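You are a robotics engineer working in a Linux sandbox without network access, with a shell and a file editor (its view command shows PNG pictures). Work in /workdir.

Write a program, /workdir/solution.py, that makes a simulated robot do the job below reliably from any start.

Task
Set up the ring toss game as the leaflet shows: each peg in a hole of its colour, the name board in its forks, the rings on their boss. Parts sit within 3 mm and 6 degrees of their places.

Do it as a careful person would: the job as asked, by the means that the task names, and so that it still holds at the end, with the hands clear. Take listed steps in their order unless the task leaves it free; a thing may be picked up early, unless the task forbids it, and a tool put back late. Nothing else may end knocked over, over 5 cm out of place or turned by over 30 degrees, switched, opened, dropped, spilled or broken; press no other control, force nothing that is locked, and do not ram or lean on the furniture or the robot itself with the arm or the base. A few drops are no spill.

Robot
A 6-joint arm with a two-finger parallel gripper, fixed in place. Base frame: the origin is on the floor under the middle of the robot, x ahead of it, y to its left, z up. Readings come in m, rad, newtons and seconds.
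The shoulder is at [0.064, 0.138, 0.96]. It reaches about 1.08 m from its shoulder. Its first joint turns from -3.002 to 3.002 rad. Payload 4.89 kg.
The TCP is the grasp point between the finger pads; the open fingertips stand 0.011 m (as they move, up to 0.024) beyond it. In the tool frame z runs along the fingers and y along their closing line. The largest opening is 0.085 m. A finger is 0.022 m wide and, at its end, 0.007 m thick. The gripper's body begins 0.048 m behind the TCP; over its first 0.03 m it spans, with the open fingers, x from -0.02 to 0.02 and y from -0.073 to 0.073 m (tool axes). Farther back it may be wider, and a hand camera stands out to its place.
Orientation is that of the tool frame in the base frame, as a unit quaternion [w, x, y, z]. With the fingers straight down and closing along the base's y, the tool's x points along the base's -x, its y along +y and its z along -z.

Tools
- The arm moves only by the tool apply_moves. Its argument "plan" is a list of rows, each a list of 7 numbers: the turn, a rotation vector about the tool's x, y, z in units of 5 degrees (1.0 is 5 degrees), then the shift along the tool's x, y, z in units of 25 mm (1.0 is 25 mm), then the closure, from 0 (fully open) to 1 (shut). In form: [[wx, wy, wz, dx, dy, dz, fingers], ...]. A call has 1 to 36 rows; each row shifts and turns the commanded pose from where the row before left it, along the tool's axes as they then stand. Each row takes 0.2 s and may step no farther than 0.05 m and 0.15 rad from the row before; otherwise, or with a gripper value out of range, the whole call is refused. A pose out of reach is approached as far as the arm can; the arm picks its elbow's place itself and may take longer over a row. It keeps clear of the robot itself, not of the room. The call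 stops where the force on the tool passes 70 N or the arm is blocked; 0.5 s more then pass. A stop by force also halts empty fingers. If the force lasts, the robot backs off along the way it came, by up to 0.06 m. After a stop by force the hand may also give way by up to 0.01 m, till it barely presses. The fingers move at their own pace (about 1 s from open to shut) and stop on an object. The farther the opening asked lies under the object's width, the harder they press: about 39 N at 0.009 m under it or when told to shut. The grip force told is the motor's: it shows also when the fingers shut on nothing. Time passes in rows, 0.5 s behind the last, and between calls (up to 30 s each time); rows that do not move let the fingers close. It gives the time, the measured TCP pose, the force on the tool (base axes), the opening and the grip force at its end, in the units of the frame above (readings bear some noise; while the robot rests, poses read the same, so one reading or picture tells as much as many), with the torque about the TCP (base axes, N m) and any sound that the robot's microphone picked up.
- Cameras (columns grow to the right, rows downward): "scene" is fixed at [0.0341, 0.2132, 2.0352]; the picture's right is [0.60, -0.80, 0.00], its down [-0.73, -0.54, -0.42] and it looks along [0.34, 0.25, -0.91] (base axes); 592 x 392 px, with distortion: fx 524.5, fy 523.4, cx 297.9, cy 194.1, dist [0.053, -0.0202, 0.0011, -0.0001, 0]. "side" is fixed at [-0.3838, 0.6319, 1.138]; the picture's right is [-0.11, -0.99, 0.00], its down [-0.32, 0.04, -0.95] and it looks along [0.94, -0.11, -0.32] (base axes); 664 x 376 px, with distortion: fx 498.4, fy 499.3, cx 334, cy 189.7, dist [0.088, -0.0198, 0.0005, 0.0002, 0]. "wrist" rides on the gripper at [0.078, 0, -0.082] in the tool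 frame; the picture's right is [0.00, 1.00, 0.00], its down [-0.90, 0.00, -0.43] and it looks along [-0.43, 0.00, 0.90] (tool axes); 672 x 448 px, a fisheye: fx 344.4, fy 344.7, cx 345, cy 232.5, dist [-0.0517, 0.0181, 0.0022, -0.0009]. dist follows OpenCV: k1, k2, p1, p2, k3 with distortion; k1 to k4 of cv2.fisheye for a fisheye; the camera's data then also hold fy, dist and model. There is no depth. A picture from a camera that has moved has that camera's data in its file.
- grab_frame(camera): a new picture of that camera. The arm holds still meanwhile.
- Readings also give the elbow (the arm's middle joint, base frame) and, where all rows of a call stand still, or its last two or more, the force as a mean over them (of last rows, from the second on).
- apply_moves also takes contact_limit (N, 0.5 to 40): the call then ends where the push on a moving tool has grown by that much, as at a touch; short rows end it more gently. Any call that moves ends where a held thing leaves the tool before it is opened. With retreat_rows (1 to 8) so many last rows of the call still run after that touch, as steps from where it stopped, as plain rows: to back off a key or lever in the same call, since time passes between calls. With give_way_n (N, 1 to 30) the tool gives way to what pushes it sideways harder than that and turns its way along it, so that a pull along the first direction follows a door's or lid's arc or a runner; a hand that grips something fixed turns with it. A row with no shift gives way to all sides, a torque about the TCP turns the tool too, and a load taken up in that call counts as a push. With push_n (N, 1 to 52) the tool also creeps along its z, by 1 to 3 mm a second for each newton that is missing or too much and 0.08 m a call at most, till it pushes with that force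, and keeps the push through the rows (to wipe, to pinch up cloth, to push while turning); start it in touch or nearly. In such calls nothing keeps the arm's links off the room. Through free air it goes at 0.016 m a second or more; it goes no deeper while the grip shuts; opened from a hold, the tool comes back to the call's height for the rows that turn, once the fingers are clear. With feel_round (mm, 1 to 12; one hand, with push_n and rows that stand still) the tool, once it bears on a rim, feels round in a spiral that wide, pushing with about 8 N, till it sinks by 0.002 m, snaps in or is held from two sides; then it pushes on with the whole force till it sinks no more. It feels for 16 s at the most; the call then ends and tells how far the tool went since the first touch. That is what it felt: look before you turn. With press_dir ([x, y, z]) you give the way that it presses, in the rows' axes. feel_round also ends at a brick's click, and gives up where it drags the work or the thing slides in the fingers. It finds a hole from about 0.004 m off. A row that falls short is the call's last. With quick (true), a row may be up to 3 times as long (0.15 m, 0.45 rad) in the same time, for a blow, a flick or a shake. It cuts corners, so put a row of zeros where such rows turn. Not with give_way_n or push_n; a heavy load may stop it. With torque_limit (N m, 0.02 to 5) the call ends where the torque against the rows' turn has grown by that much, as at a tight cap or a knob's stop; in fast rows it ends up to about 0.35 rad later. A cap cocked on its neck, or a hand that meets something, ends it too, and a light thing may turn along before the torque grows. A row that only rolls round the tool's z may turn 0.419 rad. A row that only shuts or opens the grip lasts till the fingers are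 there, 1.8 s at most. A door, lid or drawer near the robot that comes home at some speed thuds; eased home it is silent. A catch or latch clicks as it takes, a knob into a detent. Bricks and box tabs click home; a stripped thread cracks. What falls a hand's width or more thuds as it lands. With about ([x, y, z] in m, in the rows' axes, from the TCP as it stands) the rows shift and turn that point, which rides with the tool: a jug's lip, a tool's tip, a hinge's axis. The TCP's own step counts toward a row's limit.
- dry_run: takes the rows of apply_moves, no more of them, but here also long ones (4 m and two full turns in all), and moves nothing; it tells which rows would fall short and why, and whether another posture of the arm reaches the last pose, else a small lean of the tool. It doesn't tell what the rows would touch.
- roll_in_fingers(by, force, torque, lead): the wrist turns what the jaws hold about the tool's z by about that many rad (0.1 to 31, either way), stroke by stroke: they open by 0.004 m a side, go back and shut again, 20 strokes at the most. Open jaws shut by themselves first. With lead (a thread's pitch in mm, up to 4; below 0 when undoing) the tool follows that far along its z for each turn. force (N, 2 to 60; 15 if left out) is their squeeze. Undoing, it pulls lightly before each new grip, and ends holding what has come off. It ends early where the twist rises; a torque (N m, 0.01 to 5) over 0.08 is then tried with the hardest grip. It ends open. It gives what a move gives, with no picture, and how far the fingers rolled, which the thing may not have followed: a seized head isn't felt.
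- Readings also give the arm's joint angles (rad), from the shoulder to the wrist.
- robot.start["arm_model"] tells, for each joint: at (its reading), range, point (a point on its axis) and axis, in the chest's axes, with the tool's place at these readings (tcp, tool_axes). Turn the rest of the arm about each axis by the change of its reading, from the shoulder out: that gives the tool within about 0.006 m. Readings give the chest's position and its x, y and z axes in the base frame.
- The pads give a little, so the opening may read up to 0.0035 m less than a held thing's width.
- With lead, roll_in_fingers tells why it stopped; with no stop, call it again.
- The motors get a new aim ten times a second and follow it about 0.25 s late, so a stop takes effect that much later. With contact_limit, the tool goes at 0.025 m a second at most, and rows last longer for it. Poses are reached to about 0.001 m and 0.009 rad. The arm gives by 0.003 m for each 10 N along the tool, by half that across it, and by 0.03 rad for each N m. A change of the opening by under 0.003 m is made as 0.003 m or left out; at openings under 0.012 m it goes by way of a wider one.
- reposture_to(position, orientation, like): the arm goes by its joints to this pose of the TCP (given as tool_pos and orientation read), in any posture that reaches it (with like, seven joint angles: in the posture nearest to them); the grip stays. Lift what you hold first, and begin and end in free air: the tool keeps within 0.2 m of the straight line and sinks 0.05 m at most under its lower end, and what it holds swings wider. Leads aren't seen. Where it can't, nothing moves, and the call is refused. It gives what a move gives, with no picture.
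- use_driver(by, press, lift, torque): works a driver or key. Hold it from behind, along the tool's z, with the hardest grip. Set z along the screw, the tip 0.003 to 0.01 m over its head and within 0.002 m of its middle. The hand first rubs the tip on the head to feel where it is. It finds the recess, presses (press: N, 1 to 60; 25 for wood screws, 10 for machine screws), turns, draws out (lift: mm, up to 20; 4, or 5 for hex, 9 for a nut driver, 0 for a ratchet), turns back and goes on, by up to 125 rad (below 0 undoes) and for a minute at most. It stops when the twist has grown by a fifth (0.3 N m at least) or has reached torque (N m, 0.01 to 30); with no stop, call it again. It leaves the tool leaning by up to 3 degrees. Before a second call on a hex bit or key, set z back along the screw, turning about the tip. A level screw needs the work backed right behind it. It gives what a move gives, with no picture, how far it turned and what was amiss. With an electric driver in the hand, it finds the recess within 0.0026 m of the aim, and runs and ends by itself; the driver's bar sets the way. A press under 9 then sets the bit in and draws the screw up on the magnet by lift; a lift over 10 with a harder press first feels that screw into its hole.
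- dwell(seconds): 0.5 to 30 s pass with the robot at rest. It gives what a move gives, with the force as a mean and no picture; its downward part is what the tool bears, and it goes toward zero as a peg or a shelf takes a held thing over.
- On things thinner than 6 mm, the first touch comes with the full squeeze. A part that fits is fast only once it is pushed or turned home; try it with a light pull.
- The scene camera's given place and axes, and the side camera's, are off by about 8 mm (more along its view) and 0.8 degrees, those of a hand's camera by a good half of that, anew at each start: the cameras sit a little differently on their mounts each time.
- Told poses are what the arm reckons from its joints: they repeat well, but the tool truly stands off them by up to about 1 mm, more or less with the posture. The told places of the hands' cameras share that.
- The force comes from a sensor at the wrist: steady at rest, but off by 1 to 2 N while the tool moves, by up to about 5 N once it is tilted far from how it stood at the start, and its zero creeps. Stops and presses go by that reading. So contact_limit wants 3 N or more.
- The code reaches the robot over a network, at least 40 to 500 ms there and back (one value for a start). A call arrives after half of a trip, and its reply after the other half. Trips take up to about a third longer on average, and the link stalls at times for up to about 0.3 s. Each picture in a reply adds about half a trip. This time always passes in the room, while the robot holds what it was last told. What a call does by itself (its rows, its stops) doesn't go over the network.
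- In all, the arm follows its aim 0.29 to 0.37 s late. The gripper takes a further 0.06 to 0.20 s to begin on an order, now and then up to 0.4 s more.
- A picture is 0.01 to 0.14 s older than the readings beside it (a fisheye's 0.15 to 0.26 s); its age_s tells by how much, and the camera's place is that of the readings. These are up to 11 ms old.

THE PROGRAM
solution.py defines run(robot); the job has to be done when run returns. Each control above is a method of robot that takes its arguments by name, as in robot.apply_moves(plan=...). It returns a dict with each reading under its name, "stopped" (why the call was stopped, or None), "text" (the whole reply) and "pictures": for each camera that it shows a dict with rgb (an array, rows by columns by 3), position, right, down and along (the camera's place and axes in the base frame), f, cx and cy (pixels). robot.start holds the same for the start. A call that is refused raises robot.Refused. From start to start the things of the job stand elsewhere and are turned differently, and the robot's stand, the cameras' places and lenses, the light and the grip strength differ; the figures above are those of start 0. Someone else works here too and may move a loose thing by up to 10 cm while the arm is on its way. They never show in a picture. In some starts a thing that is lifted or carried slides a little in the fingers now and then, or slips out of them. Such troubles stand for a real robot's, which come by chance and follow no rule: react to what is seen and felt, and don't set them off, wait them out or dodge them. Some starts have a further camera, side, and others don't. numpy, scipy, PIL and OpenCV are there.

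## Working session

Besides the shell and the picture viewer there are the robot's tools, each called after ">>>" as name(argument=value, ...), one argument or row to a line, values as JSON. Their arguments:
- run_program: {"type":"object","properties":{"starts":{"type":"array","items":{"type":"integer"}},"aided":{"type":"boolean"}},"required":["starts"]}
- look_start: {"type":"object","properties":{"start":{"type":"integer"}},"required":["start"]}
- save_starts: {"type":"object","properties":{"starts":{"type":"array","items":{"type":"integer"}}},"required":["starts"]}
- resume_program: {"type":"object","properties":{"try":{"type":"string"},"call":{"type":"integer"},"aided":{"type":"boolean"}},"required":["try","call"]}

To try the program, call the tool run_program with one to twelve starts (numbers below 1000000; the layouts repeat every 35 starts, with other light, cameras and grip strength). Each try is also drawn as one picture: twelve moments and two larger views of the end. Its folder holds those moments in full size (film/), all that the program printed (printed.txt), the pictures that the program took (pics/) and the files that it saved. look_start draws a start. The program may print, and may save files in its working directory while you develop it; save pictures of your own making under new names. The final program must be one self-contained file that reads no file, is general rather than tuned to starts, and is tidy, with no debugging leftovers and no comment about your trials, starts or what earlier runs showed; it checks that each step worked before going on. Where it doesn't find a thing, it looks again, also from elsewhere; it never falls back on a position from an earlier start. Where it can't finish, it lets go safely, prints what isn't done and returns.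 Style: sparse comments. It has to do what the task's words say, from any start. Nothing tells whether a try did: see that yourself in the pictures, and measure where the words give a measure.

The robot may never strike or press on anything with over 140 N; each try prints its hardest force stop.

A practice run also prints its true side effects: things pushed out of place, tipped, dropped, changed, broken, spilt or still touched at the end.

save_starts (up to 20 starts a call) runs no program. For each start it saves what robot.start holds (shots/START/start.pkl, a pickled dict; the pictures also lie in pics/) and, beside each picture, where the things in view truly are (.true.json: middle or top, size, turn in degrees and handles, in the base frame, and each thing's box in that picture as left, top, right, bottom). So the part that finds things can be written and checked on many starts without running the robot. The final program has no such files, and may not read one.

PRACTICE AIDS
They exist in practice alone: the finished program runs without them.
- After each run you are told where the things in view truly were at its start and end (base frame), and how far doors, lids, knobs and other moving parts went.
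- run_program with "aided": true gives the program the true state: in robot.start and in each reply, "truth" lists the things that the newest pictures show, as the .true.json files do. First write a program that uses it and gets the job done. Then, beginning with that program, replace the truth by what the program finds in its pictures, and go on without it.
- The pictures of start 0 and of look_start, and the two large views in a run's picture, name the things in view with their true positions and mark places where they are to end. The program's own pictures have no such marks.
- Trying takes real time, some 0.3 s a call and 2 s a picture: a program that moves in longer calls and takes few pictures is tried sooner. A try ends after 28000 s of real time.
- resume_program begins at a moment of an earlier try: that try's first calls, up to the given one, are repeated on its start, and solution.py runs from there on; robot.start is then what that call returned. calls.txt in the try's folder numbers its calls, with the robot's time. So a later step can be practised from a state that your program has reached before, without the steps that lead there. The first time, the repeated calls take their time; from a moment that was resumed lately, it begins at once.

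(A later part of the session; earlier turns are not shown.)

View /workdir/v/a.png

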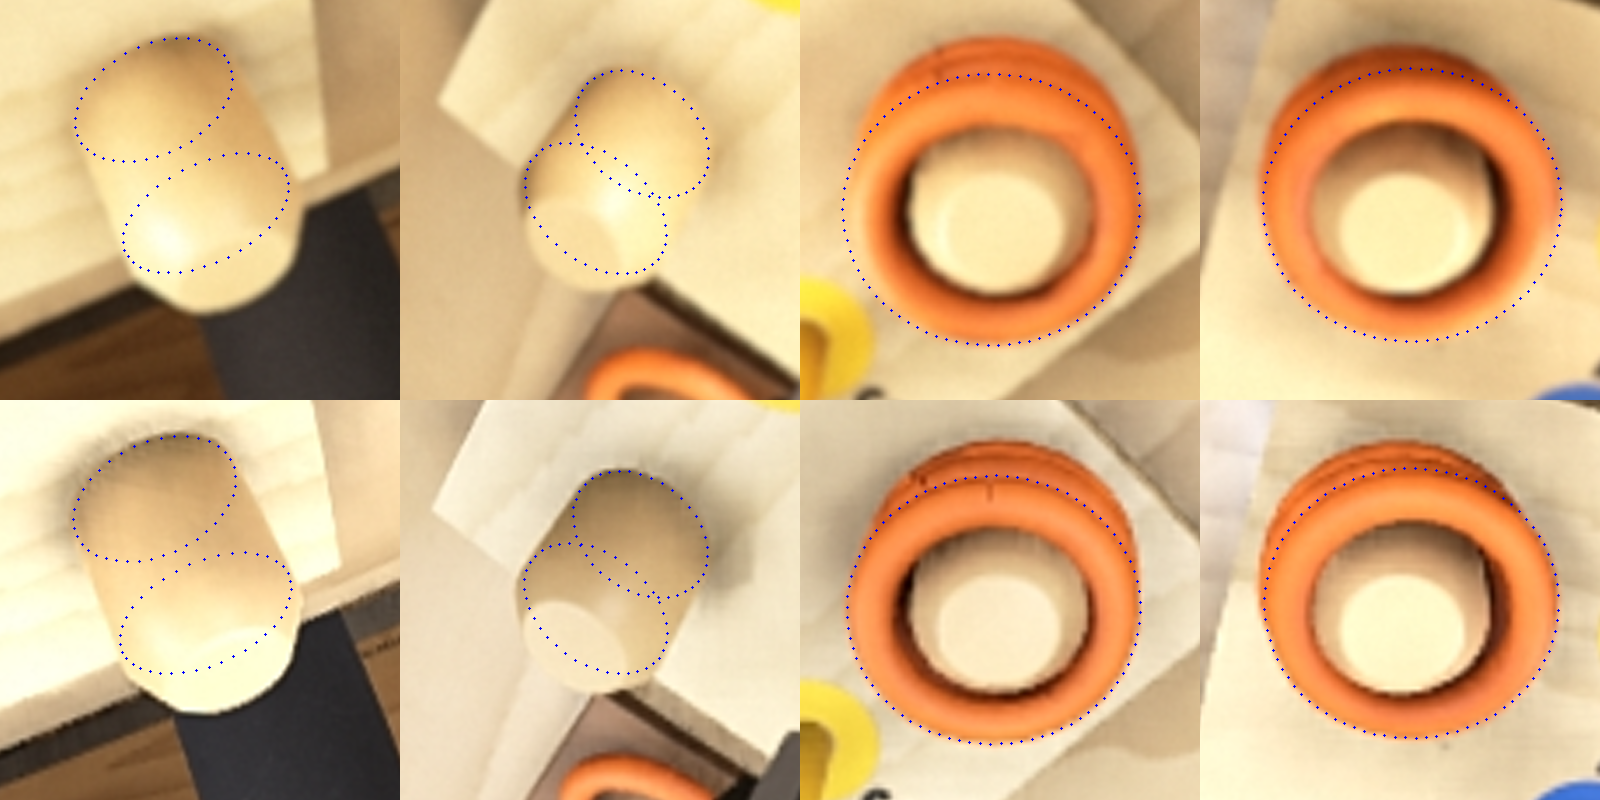

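```bash
cd /workdir && cat src/e_job.py
```

```text
# ---------------------------------------------------------------- the job

class Job:
    def __init__(self, robot):
        self.robot, self.arm = robot, Arm(robot)
        self.mount = np.eye(4)
        self.world = self.planner = None
        self.held = self.grasp = None
        self.doubted = np.zeros(3)
        self.searched = False
        self.obstacle = None

    # ---- looking

    def snap(self):
        picture = self.robot.grab_frame(camera="wrist")["pictures"]["wrist"]
        return View(picture, self.mount, [s.at(self.arm.pose) for s in finger_solids(self.arm.width)])

    def views(self, spot, count, reach=0.2):
        views = []
        for tool in self.planner.viewpoints(spot, count, self.arm.aim, reach):
            self.hover(tool, 0)
            if distance(tool, self.arm.aim) > 5 * MM:
                self.move([tool])
            views.append(self.snap())
        return views

    def look(self, spot, count, radius):
        self.world.update(self.views(spot, count, 0.2 + radius / 2), spot, radius)

    def spot_board(self):
        """The board's rough pose, from any camera."""
        pictures, home = dict(self.robot.start["pictures"]), self.arm.aim
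        for angle in (0, 0.5, 1.0, 1.5, -0.5, -1.0, -1.5):
            if angle:
                self.arm.follow(self.arm.swing(self.arm.aim, turn(z=angle) @ home))
                pictures = {name: self.robot.grab_frame(camera=name)["pictures"][name] for name in pictures}
            found = []
            for view in map(View, pictures.values()):
                heights = [z for z in view.eye[2] - np.geomspace(0.15, 1.7, 45) if 0.55 < z < 0.95]
                found.append(search_board(view, heights, (0.3, 0.3 * np.sign(angle + 0.1)), 0.8))
            score, board = max(found, key=lambda entry: entry[0])
            if score > 3.3:
                return board
        raise Trouble("the board is nowhere to be seen")

    def locate_board(self):
        """Finds the board closely, and with it how the wrist camera sits on its mount."""
        board = self.spot_board()
        for count, reach in ((1, 0.4), (6, 0.25), (6, 0.25), (6, 0.28)):
            self.world = World(board)
            self.planner = Planner(self.arm.model, self.world)
            sightings = []
            for view in self.views(carry(board, (-0.035, -0.01, BOARD_TOP)), count, reach):
                heights = board[2, 3] + np.arange(-0.07, 0.08, 0.02) * (1 if count == 1 else 0.3)
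                score, rough = search_board(view, heights, board[:2, 3], 0.33)
                if score > 2.5:
                    rough = fit([view], BOARD, rough, FREE, (), (10, 5, 2), 0.01)
                    sightings.append(Edges(view, BOARD, rough, 2))
                    board = shift(*rough[:3, 3]) @ turn(z=heading(rough))
            if len(sightings) > 3:
                mount, fine, error = calibrate(sightings, board)
                say("calibration", len(sightings), error, mount[:3, 3] / MM, fine[:3, 3] / MM)
                if error < 0.8:
                    self.mount, self.world.fixtures[BOARD] = mount, fine
                    return
        raise Trouble("the board can't be made out")

    def search(self, done):
        """Looks over the table, nearest spots first, till done() holds."""
        near = self.world.last_seen
        grid = [(x, y) for x in (-0.28, 0.3) for y in (0.04, -0.17, 0.25)]
        grid += [(0, 0), (0, -0.2), (-0.52, 0.15), (-0.52, -0.1), (0.55, 0.15), (0.55, -0.1)]
        spots = sorted(carry(self.world.board, [(x, y, 0.03) for x, y in grid]), key=lambda s: np.linalg.norm(s - near))
        for spot in [np.r_[near[:2], self.world.table + 0.03], *spots]:
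            self.look(spot, 4, 0.2)
            say("search", [len(self.world.of(s)) for s in STEPS])
            if done():
                return True
        return False

    def survey(self):
        for x in (0.3, -0.28):
            self.look(carry(self.world.board, (x, 0.04, 0.03)), 4, 0.2)
        if not {RACK, TRAY} <= self.world.located:
            self.search(lambda: {RACK, TRAY} <= self.world.located)

    # ---- moving

    def move(self, path, step=0.04, **options):
        stopped = self.arm.follow(path, step, **options)
        self.check_grip()
        say(*["stopped", stopped[:120]] if stopped and "as much as was asked" not in stopped else [])
        if stopped and not options:
            raise Trouble("the arm was stopped")
        return stopped

    def check_grip(self):
        if self.held and self.arm.width < self.grasp.width - 4 * MM:
            name, self.held = self.held.shape.name, None
            self.world.last_seen, self.searched = self.arm.pose[:3, 3], False
            raise Trouble(f"a {name} slipped out of the fingers")

    def hover(self, goal, rise):
        """Goes by the lowest clear way to a point over the goal, at least rise above it."""
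        if sideways(goal) != sideways(self.arm.aim):
            self.flip_wrist(goal)
        start, skin = self.arm.aim, hand_skin(round(self.arm.width, 3))
        if self.held:
            skin = np.vstack([skin, carry(invert(self.grasp.pose), self.held.shape.skin)])
        floors = [0] if self.held and self.world.missing() == 1 else [HEADROOM, 0]
        for floor, bow in itertools.product(floors, (0, 0.05, 0.1, 0.2)):
            line = self.arm.swing(start, lift(goal, rise), bow)
            if path := line and self.planner.arch(line, skin, self.world.table + floor):
                break
        else:
            raise Trouble("there is no clear way")
        if path[0][2, 3] > start[2, 3] + MM:
            self.move(path[:1], 0.025)
        if not np.allclose(path[0], path[-1], atol=1e-4):
            self.move(path[1:], 0.03 if self.held else 0.045)

    def flip_wrist(self, goal):
        board = self.world.board
        down = hand_down(carry(board, (-0.035, -0.05, 0.3)), heading(board) - np.pi / 2)
        level = at_height(goal if sideways(goal) else self.arm.aim, down[2, 3]) @ shift(z=-0.08)
        self.hover(down if sideways(goal) else level, 0)
        self.arm.reposture(level if sideways(goal) else down)
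        say("  flipped", self.arm.reading["stopped"], np.array(self.arm.reading["joint angles"]), self.arm.width / MM)
        self.check_grip()

    def lower(self, goal, past=0.0):
        """Feels its way down to the goal, or a little past it; tells how far above the goal it ended."""
        self.move([at_height(goal, self.arm.aim[2, 3])], 0.01)
        for _ in range(4):
            before = self.arm.pose[2, 3]
            stopped = self.move([lift(goal, -past)], 0.004, contact_limit=4)
            height = self.arm.pose[2, 3] - goal[2, 3]
            if not stopped or height < 2 * MM or before - self.arm.pose[2, 3] < MM:
                break
        return height

    def rise(self, height):
        self.move([lift(self.arm.aim, height)], 0.007)

    # ---- handling

    def confirm(self, part):
        """Checks that the part is still where it was seen."""
        view = self.snap()
        tolerance = 0.6 / np.linalg.norm(view.eye - part.middle)
        (expected,), (backed,) = agreement([view], part.shape, part.pose, self.world.solids(part), tolerance)
        say("  confirm", expected, backed / (expected + 1))
        if expected > 20 and backed < 0.3 * expected and np.linalg.norm(part.middle - self.doubted) > 2 * MM:
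            self.doubted = part.middle
            raise Trouble(f"a {part.shape.name} was moved")

    def drag(self, part):
        tool, move = self.planner.drag(part)
        say("drag", part.shape.name, move / MM)
        self.hover(tool, 0.03)
        self.arm.grip(0)
        self.confirm(part)
        height = self.lower(tool, 5 * MM)
        say("  pressed", height / MM, self.arm.reading["wrist_force"])
        if height < 4.5 * MM:
            self.move([self.arm.aim, shift(*move) @ self.arm.aim], 0.003, contact_limit=15, **self.arm.pressing(5))
            self.arm.resync()
            say("  dragged", self.arm.reading["wrist_force"])
            part.pose = shift(*(self.arm.pose - tool)[:2, 3]) @ part.pose
        self.rise(0.03)

    def take(self, part, grasp, stance):
        say("take", part.shape.name, grasp.width / MM, stance.opening / MM, np.degrees(lean(part.pose)), np.degrees(np.pi - lean(stance.tool)), grasp.cost, stance.cost)
        self.hover(stance.tool, 0.03)
        self.arm.grip(stance.opening)
        idle = self.arm.load
        self.confirm(part)
        self.planner.failed.append(stance.tool)
        if self.lower(stance.tool) > 2.5 * MM:
            raise Trouble(f"something is in the way of a {part.shape.name}")
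        self.confirm(part)
        self.arm.grip(0)
        width, pose = self.arm.width, stance.part
        if abs(width - grasp.width) > 4.5 * MM:
            self.arm.grip(stance.opening)
            raise Trouble(f"the fingers missed a {part.shape.name}")
        if part.shape is FORK and grasp.width < 0.03 and (width > 21 * MM) != (grasp.width > 21 * MM):
            pose = pose @ turn(z=np.pi / 2)
        # The pads centre the part and square it to themselves.
        error = invert(stance.tool) @ self.arm.pose
        planned = invert(pose) @ stance.tool
        self.grasp = Grasp(planned @ shift(error[0, 3], 0, error[2, 3]) @ turn(y=rotvec(error)[1]), width, 0)
        self.held = part
        self.world.parts.remove(part)
        self.rise(0.025)
        say("  load", self.arm.load - idle)
        if self.arm.load > idle + 2.5:
            self.rise(-0.025)
            self.release(stance.opening, pose)
            raise Trouble(f"a {part.shape.name} sticks where it stands")
        self.planner.failed.pop()

    def inspect(self):
        """Looks at how the part sits in the fingers; gives the picture."""
        view, tool, shape = self.snap(), self.arm.pose, self.held.shape
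        before = invert(self.grasp.pose)
        held = before if shape is RING else in_hand(view, shape, tool, before, self.world.solids())
        say(*["  in hand", (held - before)[:3, 3] / MM, np.degrees(rotvec(held @ invert(before))[1])] * int(distance(held, before) > 1e-4))
        self.grasp.pose = invert(held)
        view.hand += shape.at(tool @ held)
        return view

    def aim_at(self, stance):
        """Brings the part over the stance's target; the target, or None if it has to be chosen anew."""
        world, target = self.world, stance.part
        self.hover(target @ self.grasp.pose, 0.055)
        view, board = self.inspect(), world.board
        if world.track_board([view], stance.kind == "place"):
            return None
        if stance.kind == "place":
            target = world.board @ invert(board) @ target
        clear = self.planner.crowding(target @ self.grasp.pose, self.grasp.width, world.solids(), [], -2 * MM)
        return target if clear else None

    def seat(self, target, kind):
        """Lowers the held part onto its target; tells whether it is in far enough to be let go."""
        shape = self.held.shape
        slack, past = (3 * MM, 0) if kind == "slots" else ({SIGN: 10, RING: 6}.get(shape, 9) * MM, 6 * MM)
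        height = self.lower(target @ self.grasp.pose, past)
        say("  touch", kind, height / MM)
        if kind == "rest" or height < slack:
            return True
        self.inspect()
        height = (self.arm.pose - target @ self.grasp.pose)[2, 3]
        if height > 30 * MM:
            self.obstacle = self.world.last_seen = target[:3, 3]
            raise Trouble(f"something is in the way of a {shape.name}")
        if slack < height < 20 * MM and shape.length:
            self.arm.feel_round()
            self.check_grip()
            height = (self.arm.pose - target @ self.grasp.pose)[2, 3]
            say("  felt", height / MM, (self.arm.pose - target @ self.grasp.pose)[:2, 3] / MM)
        return height < slack

    def put(self):
        part = self.held
        self.hover(self.arm.aim, 0)
        self.inspect()
        for x, y in ((0, 0), (0, 0), (2, 0), (-2, 0), (0, 2), (0, -2), (3, 2), (-3, -2)):
            stance = self.planner.put(part, self.grasp)
            say("put", stance.kind, np.degrees(np.pi - lean(stance.tool)), stance.cost)
            target = self.aim_at(stance)
            if target is None:
                continue
            if self.seat(shift(*self.world.board[:3, :2] @ (x * MM, y * MM)) @ target, stance.kind):
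                self.release(stance.opening, target)
                return
            self.rise(0.025)
        self.obstacle = stance.part[:3, 3]
        raise Trouble(f"a {part.shape.name} won't go in")

    def release(self, opening, pose):
        part, self.held = self.held, None
        part.pose = pose
        self.world.parts.append(part)
        self.arm.grip(opening)
        if sideways(self.arm.aim):
            self.move([self.arm.aim @ shift(z=-0.03)], 0.003, contact_limit=8)
        self.rise(0.03)

    def recover(self):
        """Sets down what is still held, as gently as can be, and lifts the hand."""
        if self.held:
            try:
                stance = self.planner.stance(self.planner.rests(self.held), self.grasp, self.world.solids())
                if stance:
                    self.hover(stance.tool, 0.03)
                self.lower(stance.tool if stance else at_height(self.arm.aim, self.world.table), 6 * MM)
                self.release(self.grasp.width + 0.012, self.arm.pose @ invert(self.grasp.pose))
            except Trouble:
                self.held = None
        if self.arm.width < 0.012:
            self.arm.grip(0.012)
        if self.arm.aim[2, 3] < self.world.table + HEADROOM:
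            self.arm.follow([lift(self.arm.aim, 0.03)], 0.007)

    # ---- the leaflet's steps

    def fetch(self, part):
        known = len(self.world.parts)
        self.look(part.middle, 2 if lean(part.pose) < 0.1 else 4, 0.02)
        if part in self.world.parts and not self.world.placed(part) and len(self.world.parts) >= known:
            if plan := self.planner.pick(part):
                self.take(part, *plan)
                self.put()
            else:
                self.drag(part)

    def step(self, shape):
        world, tries = self.world, collections.Counter()

        def loose():
            return [part for part in world.of(shape) if not world.placed(part)]

        def awkwardness(part):
            return tries[part] // 2 + lean(part.pose) - 2 * world.on_board(part) + np.linalg.norm(part.middle)

        for _ in range(3 * len(shape.places) + 12):
            try:
                if self.obstacle is not None:
                    spot, self.obstacle = self.obstacle + 0.03 * UP, None
                    self.look(spot, 4, 0.14)
                elif world.missing() and not self.searched:
                    self.searched = not self.search(lambda: not world.missing())
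                elif not world.vacancies(shape):
                    self.look(carry(world.board, np.mean(shape.places, 0)[:3, 3] + 0.03 * UP), 3, 0.14)
                    if not world.vacancies(shape):
                        return
                elif not world.due(shape):
                    return
                elif loose():
                    blockers = [part for T in world.due(shape) for part in world.blockers(shape, T) if tries[part] < 3]
                    part = min(blockers or loose(), key=awkwardness)
                    tries[part] += 1
                    if tries[part] > 8:
                        return
                    self.fetch(part)
                elif not self.search(lambda: loose() or not world.vacancies(shape)):
                    print(f"A {shape.name} is nowhere to be seen.")
                    return
            except (Trouble, self.robot.Refused) as trouble:
                print(f"Trying again: {trouble}.")
                self.recover()

    def work(self):
        self.locate_board()
        self.survey()
        say("survey", [len(self.world.of(s)) for s in STEPS], [k.name for k in self.world.located])
        failures = collections.Counter()
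        for _ in range(4 * len(STEPS)):
            due = [shape for shape in STEPS if self.world.due(shape) and failures[shape] < 3]
            if not due:
                return
            shape = min(due, key=lambda shape: failures[shape])
            self.step(shape)
            failures[shape] += bool(self.world.due(shape))
            if self.world.due(shape) or not self.undone():
                self.look(self.world.board[:3, 3] + 0.05 * UP, 4, 0.2)

    def undone(self):
        return [shape.name for shape in STEPS if not self.world or self.world.vacancies(shape)]


def run(robot):
    job = Job(robot)
    DEBUG.start(job)
    try:
        job.work()
    except (Trouble, robot.Refused) as trouble:
        print(f"Stopping: {trouble}.")
        if job.world:
            job.recover()
    print("Not done: " + ", ".join(job.undone()) + "." if job.undone() else "The game is set up.")
    DEBUG.end()
```

```bash
cd /workdir && cat src/b5_world.py && cat t59.py && ls runs | tail -30
```

```text
# ---------------------------------------------------------------- what is where

class Thing:
    def __init__(self, shape, pose):
        self.shape, self.pose = shape, pose

    @property
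    def middle(self):
        return carry(self.pose, self.shape.solids[0].centre[:3, 3])


class World:
    def __init__(self, board):
        self.fixtures = {BOARD: board, LEAFLET: board @ BEHIND_BOARD}
        self.located = set()
        self.parts = []
        self.last_seen = board[:3, 3]

    @property
    def board(self):
        return self.fixtures[BOARD]

    @property
    def table(self):
        return self.board[2, 3]

    def solids(self, *skip):
        things = [part for part in self.parts if part not in skip]
        things += [Thing(shape, pose) for shape, pose in self.fixtures.items() if shape not in skip]
        return [TABLE.at(self.board)] + [solid for thing in things for solid in thing.shape.at(thing.pose)]

    def sits_at(self, part, place):
        error = invert(self.board @ place) @ part.pose
        turned = part.shape in (FORK, SIGN) and abs(wrap(heading(error), np.pi)) > 0.12
        return np.hypot(*error[:2, 3]) < 5 * MM and abs(error[2, 3]) < 3.5 * MM and lean(error) < 0.1 and not turned

    def placed(self, part):
        return any(self.sits_at(part, place) for place in part.shape.places)

    def of(self, shape):
        return [part for part in self.parts if part.shape is shape]

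    def missing(self):
        return sum(len(shape.places) for shape in STEPS) - len(self.parts)

    def on_board(self, part):
        return (np.abs(carry(invert(self.board), part.middle))[:2] < BOARD.solids[0].half[:2]).all()

    def vacancies(self, shape):
        return [self.board @ place for place in shape.places
                if not any(self.sits_at(part, place) for part in self.of(shape))]

    def due(self, shape):
        """The vacant places that can be filled now."""
        if shape is SIGN and self.vacancies(FORK):
            return []
        return self.vacancies(shape)[:1 if shape is RING else None]

    def blockers(self, shape, T, room=2 * MM):
        """The loose parts that are in the way of a part of this shape at this pose."""
        skin, loose = carry(T, shape.skin), [part for part in self.parts if not self.placed(part)]
        return [part for part in loose if gaps(skin, part.shape.at(part.pose)).min() < room]

    def settled(self, shape, T, others):
        """The pose raised or lowered a little onto what is under it; None where it floats or sinks in."""
        skin = carry(T, shape.skin)
        body = skin[shape.skin[:, 2] > TENON - MM] if shape.length else skin
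        if 0.01 < abs(T[2, 2]) < np.cos(0.1):
            return T if gaps(body, others).min() > -4 * MM and gaps(skin, others).min() < 4 * MM else None
        for points in (body, skin) if lean(T) < 0.1 else (skin,):
            down = np.tile(-UP, (len(points), 1))
            drops = np.min([solid.entry(points + 6 * MM * UP, down) for solid in others], 0) - 6 * MM
            drop = drops[drops > -5 * MM].min(initial=1)
            if abs(drop) < 5 * MM and np.mean(drops < -5 * MM) < 0.2:
                return lift(T, -drop)
        return None

    def move_board(self, pose):
        motion = pose @ invert(self.board)
        for part in [part for part in self.parts if self.placed(part)]:
            part.pose = motion @ part.pose
        self.fixtures[BOARD] = pose

    def track_board(self, views, closely):
        """Follows the board; tells whether it had been moved."""
        others = self.solids(BOARD) + BOARD.at(self.board)[1:3]
        expected, backed = agreement(views, BOARD, self.board, others, 2.5)
        moved, T = backed.sum() < 0.3 * expected.sum(), self.board
        if expected.sum() < 100 or not (moved or closely):
            return False
        if moved:
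            score, T = max((search_board(v, [self.table], T[:2, 3], 0.35) for v in views), key=lambda found: found[0])
            if score < 1.5:
                return False
            T, others = fit(views, BOARD, T, SLIDING, (), (12, 6), 0.01), ()
        T = fit(views, BOARD, T, SLIDING, others, (4, 2), 30)
        if quality(views, BOARD, T, others) < 0.4:
            return False
        self.move_board(T)
        return moved

    def track_fixture(self, shape, views, spot):
        others, face = self.solids(shape)[1:], shape.solids[0]

        def rating(T):
            expected, backed = agreement(views, shape, T, others, 2.5)
            yes, no = painted_share(views, carry(T, face.border(7 * MM)), shape.colour, others)
            return min((backed.sum() + 20) / (expected.sum() + 50), (yes + 2) / (yes + no + 4)), expected.sum()

        guess = self.fixtures.get(shape, shift(*spot[:2], self.table) @ turn(z=heading(self.board)))
        views = [v for v in views if face.at(guess).gap(v.eye[None])[0] < 0.4]
        if not views or face.at(guess).gap(spot[None])[0] > 0.2:
            return
        before, evidence = rating(guess) if shape in self.located else (0, np.inf)
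        if before > 0.45 or evidence < 200:
            return
        T = hunt(views, face, shape.colour, guess, (0.13, 0.13, 0, 0, 0, 0.35))
        T = fit(views, shape, T, SLIDING, others, (8, 4, 2))
        after, evidence = rating(T)
        if after > max(0.5, before + 0.15) and evidence > 200:
            self.fixtures[shape] = T
            self.located.add(shape)

    def fitted(self, views, shape, guess, others):
        """The pose near the guess that the views back, or None."""
        views = views_of(views, carry(guess, shape.core[0]))
        if len(views) < 2:
            return None
        if shape is SIGN:
            T = best_sign(views, guess, self.table, others)
            expected = distance(T, guess) < 0.06 and lean(T) < 0.8
            least = 0.36 if print_share(views, T, others) > 0.12 else 0.42 if expected else np.inf
            return T if sign_contrast(views, T) > least and backed_by(views, SIGN, T, others) else None
        T = best_variant(views, shape, guess, others)
        return self.settled(shape, T, others) if backed_by(views, shape, T, others) else None

    def find(self, views, shape, spot):
        others, found = self.solids(), []
        if shape is SIGN:
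            rough = [self.fixtures[base] @ place for base, place in ((BOARD, SIGN.places[0]), (TRAY, CLIPS))
                     if base in self.fixtures] + [shift(*spot) @ turn(z=heading(self.board))]
        else:
            rough = itertools.islice(guesses(views, shape, np.r_[spot[:2], self.table], others), 6)
            rough = itertools.chain(rough, self.due(RING) if shape is RING else ())
        for guess in rough:
            T = self.fitted(views, shape, guess, others)
            if T is not None:
                found.append((sign_contrast(views, T) if shape is SIGN else quality(views, shape, T, others), T))
                if found[-1][0] > 0.75:
                    break
        return max(found, key=lambda entry: entry[0])[1] if found else None

    def refit(self, views, part):
        others = self.solids(part)
        expected, backed = (values.sum() for values in agreement(views, part.shape, part.pose, others))
        before = backed / (expected + 10)
        # A fork that stands on its prongs has much the same outline as one in its hole.
        bare_fork = part.shape is FORK and not any(map(self.placed, self.of(SIGN)))
        if self.placed(part) and before > 0.55 and not bare_fork:
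            return
        T = self.fitted(views, part.shape, part.pose, others)
        if T is None:
            if expected > 200 and before < 0.2:
                self.forget(part)
        elif not self.placed(part) or bare_fork and T[2, 2] < 0:
            part.pose = T
        elif quality(views, part.shape, T, others) > before + 0.25:
            part.pose = T

    def forget(self, part):
        self.parts.remove(part)
        self.last_seen = part.middle

    def update(self, views, spot, radius):
        """Brings what lies round the spot in line with the views."""
        self.track_board(views, np.linalg.norm((spot - self.board[:3, 3])[:2]) < 0.12)
        for shape in (RACK, TRAY, LEAFLET):
            self.track_fixture(shape, views, spot)
        for part in list(self.parts):
            near, core = views_of(views, part.middle), aspect(part.shape, part.pose, part.middle + UP).core
            yes, no = painted_share(near, carry(part.pose, core), part.shape.colour, self.solids(part))
            if no > max(yes, 3) and len(near) > 1:
                self.forget(part)
        for shape in STEPS:
            while len(self.of(shape)) < len(shape.places) and (T := self.find(views, shape, spot)) is not None:
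                self.parts.append(Thing(shape, T))
        for part in list(self.parts):
            if np.linalg.norm((part.middle - spot)[:2]) < radius:
                self.refit(views, part)


def views_of(views, point):
    return [v for v in views if np.linalg.norm(v.eye - point) < 0.45 and v.sees(point[None])[0]]


from replay import *
ims=[]
for run in ['028_start%d'%s for s in range(1024,1036)]:
    t=Tape(run); t.calibrate(); w=t.world; first=w.board.copy()
    vs=[t.view(c,0.085) for c in t.calls[-7:]]
    w.parts=[Thing(s,w.board@P) for s in STEPS for P in s.places]
    w.track_board(vs[-4:],True); w.track_board(vs,True)
    top=w.of(RING)[2]
    T=fit(vs,RING,top.pose,(0,1),[x for x in w.solids(*w.of(RING))],(4,3,2,2))
    e=(invert(w.board@RING.places[2])@T)[:2,3]*1000
    print(run,np.round(e,1),'%.1f'%np.hypot(*e))
    if run[-2:] in ('27','28'):
        for v,B,ring in [(t.view(t.calls[2],0.085),first,0),(t.view(t.calls[5],0.085),first,0),(vs[0],w.board,1),(vs[1],w.board,1)]:
            c=v.project(carry(B,[(0.118,-0.08,0.05)]))[0]; k=3.5; M=np.array([[k,0,200-k*c[0]],[0,k,200-k*c[1]]])
            im=cv2.warpAffine(v.rgb[...,::-1].astype(np.uint8),M,(400,400),flags=cv2.INTER_CUBIC)
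            pts=carry(T,outline(v,RING,T,3)[0]) if ring else carry(B,np.vstack([circle(20,z,*BOSS,count=40) for z in (24,54)]))
            for q in v.project(pts)*k+M[:,2]: cv2.circle(im,tuple(np.rint(q).astype(int)),1,(255,0,0),-1)
            ims.append(im)
sheet(ims,4)
025_start1010
025_start1011
026_start1012
026_start1013
026_start1014
026_start1015
026_start1016
026_start1017
026_start1018
026_start1019
026_start1020
026_start1021
026_start1022
026_start1023
027_start55
027_start64
027_start66
027_start69
028_start1024
028_start1025
028_start1026
028_start1027
028_start1028
028_start1029
028_start1030
028_start1031
028_start1032
028_start1033
028_start1034
028_start1035
```

```bash
cd /workdir && cat src/c_arm.py && cat src/d_plan.py
```

```text
# ---------------------------------------------------------------- arm

class Trouble(Exception):
    pass


def sideways(tools):
    """Whether one finger is under the other. The wrist is then flipped, as it would else hang under the hand."""
    return np.abs(tools[..., 2, 1]) > 0.98


class Kinematics:
    def __init__(self, start):
        model = start["arm_model"]
        self.joints = [i for i, axis in enumerate(model["axis"]) if np.any(axis)]
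        chest = frame(start["chest position"], np.array(start["chest axes"]).T)
        self.rest = np.array(model["at"])[self.joints]
        self.range = np.array(model["range"])[self.joints]
        self.points = carry(chest, np.array(model["point"])[self.joints])
        self.axes = unit(np.array(model["axis"])[self.joints] @ chest[:3, :3].T)
        self.tool = chest @ frame(model["tcp"], np.array(model["tool_axes"]).T)

    def forward(self, q):
        T, points, axes = np.eye(4), [], []
        for point, axis, angle in zip(self.points, self.axes, q - self.rest):
            points.append(carry(T, point))
            axes.append(T[:3, :3] @ axis)
            T = T @ shift(*point) @ turn(*axis * angle) @ shift(*-point)
        return T @ self.tool, np.array(points), np.array(axes)

    def solve(self, goal, slack=0.0):
        """Joint angles for a tool pose, or None."""
        q, flip = self.rest.copy(), -1 if sideways(goal) else 1
        q[3:5] -= (flip < 0) * np.array([0.5, 2 * q[4]])
        here, there = self.tool[:2, 3] - self.points[0, :2], goal[:2, 3] - self.points[0, :2]
        q[0] += np.angle(complex(*there) / complex(*here))
        T = self.forward(q)[0]
        M = T[:3, :3].T @ goal[:3, :3]
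        q[5] += np.arctan2(M[1, 0] - M[0, 1], M[0, 0] + M[1, 1])
        for _ in range(25):
            T, points, axes = self.forward(q)
            error = np.r_[goal[:3, 3] - T[:3, 3], rotvec(goal @ invert(T))]
            if np.linalg.norm(error) < 2e-4:
                q[5] = wrap(q[5])
                margin = np.minimum(q - self.range[:, 0], self.range[:, 1] - q) + slack
                fine = margin.min() > 0.16 and margin[2] > 0.3 and flip * np.sin(q[4]) + slack > 0.35
                return q if fine else None
            J = np.vstack([np.cross(axes, T[:3, 3] - points).T, axes.T])
            step = np.linalg.solve(J.T @ J + 1e-4 * np.eye(6), J.T @ error)
            q += step * min(1.0, 0.5 / np.abs(step).max())
        return None

    def spheres(self, q):
        """Centres of the spheres that cover the forearm and the wrist."""
        T, p, axes = self.forward(q)
        hub = carry(T, [0, 0, -0.242])
        knee = hub + axes[4] * ((p[3] - hub) @ axes[4])
        t = np.linspace(0, 1, 5)[:, None]
        links = [(p[2], p[3]), (p[3], knee), (knee, hub), (hub, p[5])]
        return np.vstack([a + t * (b - a) for a, b in links])


class Arm:
    FULL_OPENING = 0.0855

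    def __init__(self, robot):
        self.robot = robot
        self.reading = robot.start
        self.model = Kinematics(robot.start)
        self.closure = float(np.clip(1 - self.width / self.FULL_OPENING, 0, 1))
        self.aim = self.pose
        self.settled = 1

    @property
    def pose(self):
        w, x, y, z = self.reading["orientation"]
        return frame(self.reading["tool_pos"], Rotation.from_quat([x, y, z, w]).as_matrix())

    @property
    def width(self):
        return self.reading["gripper_width"]

    @property
    def load(self):
        return -self.reading.get("mean force", self.reading["wrist_force"])[2]

    def send(self, rows, **options):
        self.reading = self.robot.apply_moves(plan=[[float(v) for v in row] for row in rows], **options)
        return self.reading["stopped"]

    def resync(self):
        self.aim, self.settled = self.pose, 1

    def follow(self, path, step=0.04, **options):
        """Goes through the poses in straight lines; tells why it was stopped, if it was."""
        rows, T = [], self.aim
        for goal in path:
            for pose in between(T, goal, step, min(0.13, 6 * step)):
                move, T = invert(T) @ pose, pose
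                rows.append([*np.degrees(rotvec(move)) / 5, *move[:3, 3] / 0.025, self.closure])
        rows += [[0] * 6 + [self.closure]] * 2
        for first in range(0, len(rows), 36):
            stopped = self.send(rows[first:first + 36], **options)
            if stopped:
                self.resync()
                return stopped
        # Rows count from the commanded pose, which is never told; it is the mean of where the tool ends up.
        error = invert(T) @ self.pose
        if distance(T, self.pose) > 2.5 * MM or np.linalg.norm(rotvec(error)) > 0.025:
            self.resync()
        else:
            self.settled += 1
            gain = max(1 / self.settled, 0.15)
            self.aim = T @ shift(*gain * error[:3, 3]) @ turn(*gain * rotvec(error))
        return None

    def swing(self, start, goal, bow=0.0):
        """Close poses on a line, bowed towards the robot, that turn the hand the way its joints allow."""
        a, b = self.model.solve(start, slack=0.2), self.model.solve(goal, slack=0.2)
        if a is None:
            a = np.array(self.reading["joint angles"])[self.model.joints]
        if b is None:
            return []
        count = int(max(np.linalg.norm(b[3:] - a[3:]) / 0.13, (distance(start, goal) + 2 * bow) / 0.025)) + 1
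        path = [start]
        for t in np.arange(1, count) / count:
            point = start[:3, 3] + t * (goal[:3, 3] - start[:3, 3])
            point += bow * np.sin(np.pi * t) * unit((self.model.points[0] - point) * (1, 1, 0))
            path.append(frame(point, self.model.forward(a + t * (b - a))[0][:3, :3]))
        return path + [goal]

    def reposture(self, goal):
        """Goes to the pose by its joints, in short steps, none of which ends with the wrist straight."""
        like = np.array(self.reading["joint angles"], float)
        steps = np.linspace(like[self.model.joints], self.model.solve(goal, slack=0.2), 11)[1:]
        for q in steps[np.abs(steps[:, 4]) > 0.12]:
            like[self.model.joints], T = q, self.model.forward(q)[0]
            orientation = np.roll(Rotation.from_matrix(T[:3, :3]).as_quat(), 1)
            self.reading = self.robot.reposture_to(position=T[:3, 3].tolist(), orientation=orientation.tolist(),
                                                   like=like.tolist())
            self.resync()

    def grip(self, opening):
        closure = float(np.clip(1 - opening / self.FULL_OPENING, 0, 1))
        if abs(closure - self.closure) > 0.01:
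            self.closure = closure
            self.send([[0] * 6 + [closure]])

    def pressing(self, force):
        return {"push_n": force, "press_dir": (-self.pose[2, :3]).tolist()}

    def feel_round(self):
        self.send([[0] * 6 + [self.closure]] * 3, feel_round=6, **self.pressing(9))
        self.resync()


# ---------------------------------------------------------------- planning

class Grasp:
    """A tool pose in the part's frame, the width that it grips, and how much is to be said against it."""

    def __init__(self, pose, width, cost):
        self.pose, self.width, self.cost = pose, width, cost


def side_grasp(height, slant, width, depth=np.inf):
    """Across the part's y, leaning from its axis by slant, the fingers reaching at most depth past the axis."""
    R = turn(x=np.pi) @ turn(y=slant)
    outward = np.sign(slant) * np.array([np.cos(slant), 0, np.sin(slant)])
    corner = 11 * MM * abs(outward[0]) + (finger_reach(width) - PAD_MIDDLE) * outward[2]
    return shift(z=height) @ R @ shift(*-(outward * max(0, corner - depth) + (0, 0, PAD_MIDDLE)))


def ring_grasps():
    for slant, (depth, cost) in itertools.product((0, -0.26, 0.26, -0.5, 0.5), ((9 * MM, 0), (4.8 * MM, 0.3))):
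        reach = finger_reach(0.068) - (depth - 5 * MM * abs(np.sin(slant))) / np.cos(slant)
        pose = shift(z=6 * MM) @ turn(x=np.pi) @ turn(y=slant) @ shift(6 * MM * np.sign(slant), 0, -reach)
        yield Grasp(pose, 0.069, cost + abs(slant))


def sign_grasps():
    """By its faces or, where it lies on one, across its top and bottom edges."""
    for roll, slant, (x, z, cost) in itertools.product((0, np.pi), (0, -0.26, 0.26, -0.5, 0.5),
                                                       ((0, 33, 0), (-35, 40, 0.5), (35, 40, 0.5))):
        yield Grasp(shift(x * MM) @ turn(z=roll) @ side_grasp(z * MM, slant, 8 * MM), 8 * MM, cost)
    for roll, x, depth in itertools.product((0, np.pi), (0, -20, 20, -40, 40), (9, 6.5, 4.5, 3.5, 2.5)):
        pose = shift(x * MM, (depth - 4) * MM, 30 * MM) @ turn(x=-np.pi / 2) @ turn(z=roll)
        yield Grasp(pose @ shift(z=-finger_reach(0.06)), 0.06, abs(x) / 80 + 10 / depth)


def post_grasps(shape):
    """Across a peg or fork at many slants, or from end to end."""
    faces = [(0, 22 * MM), (np.pi / 2, 20 * MM)] if shape is FORK else [(0, 16 * MM)]
    length, girth = shape.length, shape.girth
    depths = [(np.inf, 0), (girth + 4 * MM, 0.2), (girth - 1.5 * MM, 0.4), (girth - 4 * MM, 1)]
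    depths += [(-2 * MM, 2)] * (shape is FORK)
    for (roll, width), degrees in itertools.product(faces, range(-150, 151, 15)):
        heights = [(length - 22 * MM, 0), (length - 14 * MM, 0.1)]
        heights += [(length / 2, 0.2), (24 * MM, 1), (length - 7 * MM, 1)] * (abs(degrees) >= 45)
        for (height, a), (depth, b) in itertools.product(heights, depths if abs(degrees) > 15 else depths[:1]):
            yield Grasp(turn(z=roll) @ side_grasp(height, np.radians(degrees), width, depth), width, a + b)
    if length < 0.08:
        across = frame((0, 0, length / 2), np.array([[0, 0, 1], [1, 0, 0], [0, 1, 0]]))
        for (roll, _), side, aside, depth in itertools.product(faces, (0, np.pi), (0, -4, 4), (1.5, 5.5)):
            back = finger_reach(length) - girth + depth * MM
            pose = turn(z=roll) @ across @ turn(z=side) @ shift(aside * MM, 0, -back)
            yield Grasp(pose, length, 1 + 0.05 * abs(aside) + 0.1 * depth)


@functools.cache
def grasps(shape):
    return list(ring_grasps() if shape is RING else sign_grasps() if shape is SIGN else post_grasps(shape))


def rolls(shape):
    """The turns about its own axis that leave a part looking the same."""
    count = {FORK: 2, SIGN: 1}.get(shape, 24)
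    return [turn(z=2 * np.pi * i / count) for i in range(count)]


class Choices:
    """Poses that a part may be counted as having, or may be brought to, each with a cost."""

    def __init__(self, shape, entries):
        entries = [(T @ R, cost, kind) for T, cost, kind in entries for R in rolls(shape)]
        self.shape = shape
        self.poses = np.array([T for T, _, _ in entries]).reshape(-1, 4, 4)
        self.costs = np.array([cost for _, cost, _ in entries])
        self.kinds = [kind for _, _, kind in entries]


class Stance:
    def __init__(self, cost, tool, opening, part, kind):
        self.cost, self.tool, self.opening, self.part, self.kind = cost, tool, opening, part, kind


class Planner:
    def __init__(self, model, world):
        self.model, self.world = model, world
        self.failed = []

    def crowding(self, tool, width, solids, own, margin=0.7 * MM):
        """How tight it is for the hand to come down to this pose and shut, and the best opening for that."""
        shut = gaps(carry(tool, hand_skin(round(width, 3))), solids)
        if shut.min() < margin:
            return None
        q = self.model.solve(tool)
        if q is None or self.model.solve(lift(tool, 0.09)) is None:
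            return None
        if gaps(self.model.spheres(q), solids, 0.1).min() < 0.07:
            return None
        options, way = [], -tool[:3, 2] if sideways(tool) else UP
        for opening in {round(min(width + spare * MM, 0.085), 3) for spare in (16, 10, 6)}:
            skin = carry(tool, hand_skin(opening))
            room = np.min([gaps(skin + h * MM * way, solids + own, 8 * MM) for h in (0, 10, 25, 50, 90)], 0)
            room[:len(shut)] = np.minimum(room[:len(shut)], shut)
            if room.min() > margin:
                options.append((0.7 * ((1 - room / (8 * MM)) ** 2).sum(), opening))
        return min(options, default=None)

    def stance(self, choices, grasp, solids, limit=np.inf, margin=0.7 * MM):
        """The best tool pose for this grasp among the choices, if it costs less than the limit."""
        tools = choices.poses @ grasp.pose
        bounds = choices.costs + np.arccos(np.clip(-tools[:, 2, 2], -1, 1)) ** 2
        homeward = unit(self.model.points[0, :2] - tools[:, :2, 3])
        bounds += 0.15 * (1 - (tools[:, :2, 0] * homeward).sum(1)) * tools[:, 2, 2] ** 4
        bounds += 9 * ((tools[:, 2, 2] > -0.2) & ~sideways(tools))
        for apart in (np.abs(tools - T) for T in self.failed):
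            bounds += (apart[:, :3, 3].max(1) < 0.01) & (apart[:, :3, :3].max((1, 2)) < 0.2)
        best, limit = None, min(limit, 9)
        for i in np.argsort(bounds):
            if bounds[i] > limit - 0.03:
                break
            found = self.crowding(tools[i], grasp.width, solids, choices.shape.at(choices.poses[i]), margin)
            if found and bounds[i] + found[0] < limit:
                limit = bounds[i] + found[0]
                best = Stance(limit, tools[i], found[1], choices.poses[i], choices.kinds[i])
        return best

    def homes(self, part):
        """The part's vacant places and, for a new grip, the rack's free holes."""
        shape, world = part.shape, self.world
        entries = [(T, 0, "place") for T in world.due(shape) if set(world.blockers(shape, T)) <= {part}]
        if shape is SIGN:
            entries += [(lift(T, 19 * MM), 2, "slots") for T, _, _ in entries]
        if shape.length and RACK in world.located:
            for T in (world.fixtures[RACK] @ hole for hole in RACK_HOLES):
                if set(world.blockers(shape, T, 0.02)) <= {part} and distance(T, part.pose) > 0.01:
                    entries += [(T @ turn(z=i * np.pi / 4), 1.2, "rack") for i in range(4 if shape is FORK else 1)]
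        return Choices(shape, entries)

    def rests(self, part):
        """Open spots where the part can be laid down and taken up again the right way."""
        shape, world, entries = part.shape, self.world, []
        solids, ways = world.solids(part), [np.eye(4)]
        regrasp = side_grasp(shape.length - 14 * MM, np.pi / 3, 2 * shape.girth, shape.girth - 1.5 * MM)
        if shape is SIGN:
            ways.append(shift(0, -0.03, shape.girth) @ turn(x=-np.pi / 2))
        elif shape.length:
            ways = [turn(z=a) @ shift(-shape.length / 2, 0, shape.girth) @ turn(y=np.pi / 2)
                    for a in np.arange(8) * np.pi / 4]
        for base in (b for b in (BOARD, TRAY, RACK) if b in world.fixtures):
            half = base.solids[0].half
            for x, y in itertools.product(*[np.linspace(0.055 - h, h - 0.055, int(h / 0.045) + 1) for h in half[:2]]):
                spot = world.fixtures[base] @ shift(x, y, 2 * half[2])
                standing = [s for s in solids if s.centre[2, 3] > spot[2, 3] or s.colour == shape.colour]
                if gaps(carry(spot, [(0, 0, 5 * MM)]), standing, 0.1).min(initial=1) < 0.05:
                    continue
                for T in (spot @ way for way in ways):
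                    cost = 2 * distance(spot, part.pose)
                    if shape.length:
                        cost += (self.crowding(T @ regrasp, 2 * shape.girth, solids, []) or [3])[0]
                    if gaps(carry(T, shape.skin), standing).min(initial=1) > 4 * MM:
                        entries += [(T @ turn(z=a), cost, "rest") for a in (0, np.pi / 2)[:1 + (shape is FORK)]]
        return Choices(shape, entries)

    def pick(self, part):
        """The best grasp from which the part can go to its place, or else somewhere handier."""
        solids, start = self.world.solids(part), Choices(part.shape, [(part.pose, 0, "pick")])
        for targets in (self.homes, self.rests):
            targets, best, limit = targets(part), None, np.inf

            def least(grasp):
                return [(c.costs + np.arccos(np.clip(-(c.poses @ grasp.pose)[:, 2, 2], -1, 1)) ** 2).min(initial=9)
                        for c in (start, targets)]

            for grasp in sorted(grasps(part.shape), key=lambda g: g.cost + sum(least(g))):
                take = self.stance(start, grasp, solids, limit - grasp.cost - least(grasp)[1])
                put = take and self.stance(targets, grasp, solids, limit - grasp.cost - take.cost)
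                if put:
                    best, limit = (grasp, take), grasp.cost + take.cost + put.cost
            if best:
                return best
        return None

    def drag(self, part):
        """Where the shut fingertips can press on a lying part, and the shift that takes it farthest into the open."""
        solids, shape = self.world.solids(part), part.shape
        skin, options = carry(part.pose, shape.skin), []
        standing = [s for s in solids if s.corners()[:, 2].max() > skin[:, 2].min() + 3 * MM]
        tight = np.minimum(gaps(skin, standing), 2 * MM) - 0.7 * MM

        def ground(point):
            return min(solid.entry(point, -UP[None])[0] for solid in solids)

        points = carry(part.pose, aspect(shape, part.pose, part.middle + UP).core)[:5]
        for angle in np.arange(16) * np.pi / 8:
            way = (part.pose[:3, 0 if shape is SIGN else 2] * (1, 1, 0) + 1e-6) @ turn(z=angle)[:3, :3]
            for length in np.arange(4, 125, 4) * MM:
                move = length * unit(way)
                room = gaps(skin + move, standing, 0.04)
                if (room < tight).any() or abs(ground(points[0] + move) - ground(points[0])) > 12 * MM:
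                    break
                if length > 0.01:
                    options.append((((1 - room / 0.04) ** 2).sum() + length, move))
        tools = []
        for (slant, aside), point, yaw in itertools.product(((0, 0), (0, 8), (0, -8), (0.4, 11), (-0.4, -11)),
                                                            points, np.arange(8) * np.pi / 4):
            top = skin[np.linalg.norm((skin - point)[:, :2], axis=1) < 9 * MM, 2].max()
            tool = hand_down((*point[:2], top), yaw + heading(self.world.board)) @ turn(y=slant)
            tools.append(tool @ shift(aside * MM, 0, -finger_reach(0)))
        tools = list(itertools.islice((T for T in tools if self.crowding(T, 0, solids, [], 1.5 * MM)), 12))
        for (_, move), tool in itertools.product(sorted(options, key=lambda option: option[0])[:80], tools):
            if all(self.crowding(shift(*move * t) @ tool, 0, solids, [], 1.5 * MM) for t in (1, 0.8, 0.6, 0.4, 0.2)):
                return tool, move
        raise Trouble(f"there is no room to grip a {shape.name}")

    def put(self, part, grasp):
        solids = self.world.solids(part)
        for targets, margin in itertools.product((self.homes, self.rests), (0.7 * MM, -2 * MM)):
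            if found := self.stance(targets(part), grasp, solids, margin=margin):
                return found
        raise Trouble(f"nowhere to put a {part.shape.name}")

    def free(self, tool, skin, solids, floor):
        points = carry(tool, skin)
        return points[:, 2].min() > floor and gaps(points, solids, 0.025).min() > 0.02

    def arch(self, path, skin, floor):
        """The path raised into the lowest arch that clears everything, or None."""
        solids, heights = self.world.solids(), []
        for T in path:
            z = max(T[2, 3], floor + MM - (carry(T, skin)[:, 2].min() - T[2, 3]))
            while not self.free(at_height(T, z), skin, solids, floor):
                z += 0.01
            heights.append(z)
        heights = np.r_[heights[0], maximum_filter1d(heights, 5)[1:-1], heights[-1]]
        for i, j in itertools.combinations(range(len(path)), 2):
            heights[i:j + 1] = np.maximum(heights[i:j + 1], np.linspace(heights[i], heights[j], j + 1 - i))
        path = [at_height(T, z) for T, z in zip(path, heights)]
        return path if all(self.model.solve(T, slack=0.15) is not None for T in path[1:]) else None

    def viewpoints(self, spot, count, here, reach=0.2):
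        """Tool poses from which the wrist camera sees the spot from well different sides."""
        solids, skin, options = self.world.solids(), hand_skin(0.085), []
        screens = [s for s in solids if s.gap(spot[None])[0] > 2 * MM]
        probes = spot + 0.015 * np.array([(0, 0, 0), (1, 0, 0), (-1, 0, 0), (0, 1, 0), (0, -1, 0)])
        for azimuth, slant in itertools.product(np.arange(12) * np.pi / 6, (0.15, 0.45, 0.7, 0.9)):
            ray = np.array([np.sin(slant) * np.cos(azimuth), np.sin(slant) * np.sin(azimuth), np.cos(slant)])
            for extra in np.arange(0, 0.2, 0.02):
                eye = spot + (reach + extra) * ray
                tool = hand_down(eye, azimuth) @ turn(y=0.245 - slant) @ shift(*-LENS)
                if self.free(tool, skin, solids, self.world.table + HEADROOM + 5 * MM):
                    q = self.model.solve(tool)
                    if q is not None and gaps(self.model.spheres(q), solids, 0.1).min() > 0.08:
                        hidden = np.min([s.entry(probes, unit(eye - probes)) for s in screens], 0) < reach
                        options.append((tool, ray, 1.5 * hidden.mean() + 4 * extra + 0.5 * abs(slant - 0.4)))
                    break
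        chosen = []
        while options and len(chosen) < count:
            def cost(option):
                apart = min([np.arccos(min(1, option[1] @ other[1])) for other in chosen], default=0)
                return option[2] - 2.5 * min(apart, 0.75) + 0.05 * np.linalg.norm(rotvec(invert(here) @ option[0]))

            chosen.append(options.pop(int(np.argmin([cost(option) for option in options]))))
        chosen.sort(key=lambda option: self.model.solve(option[0])[5])
        return [tool for tool, _, _ in chosen]
```

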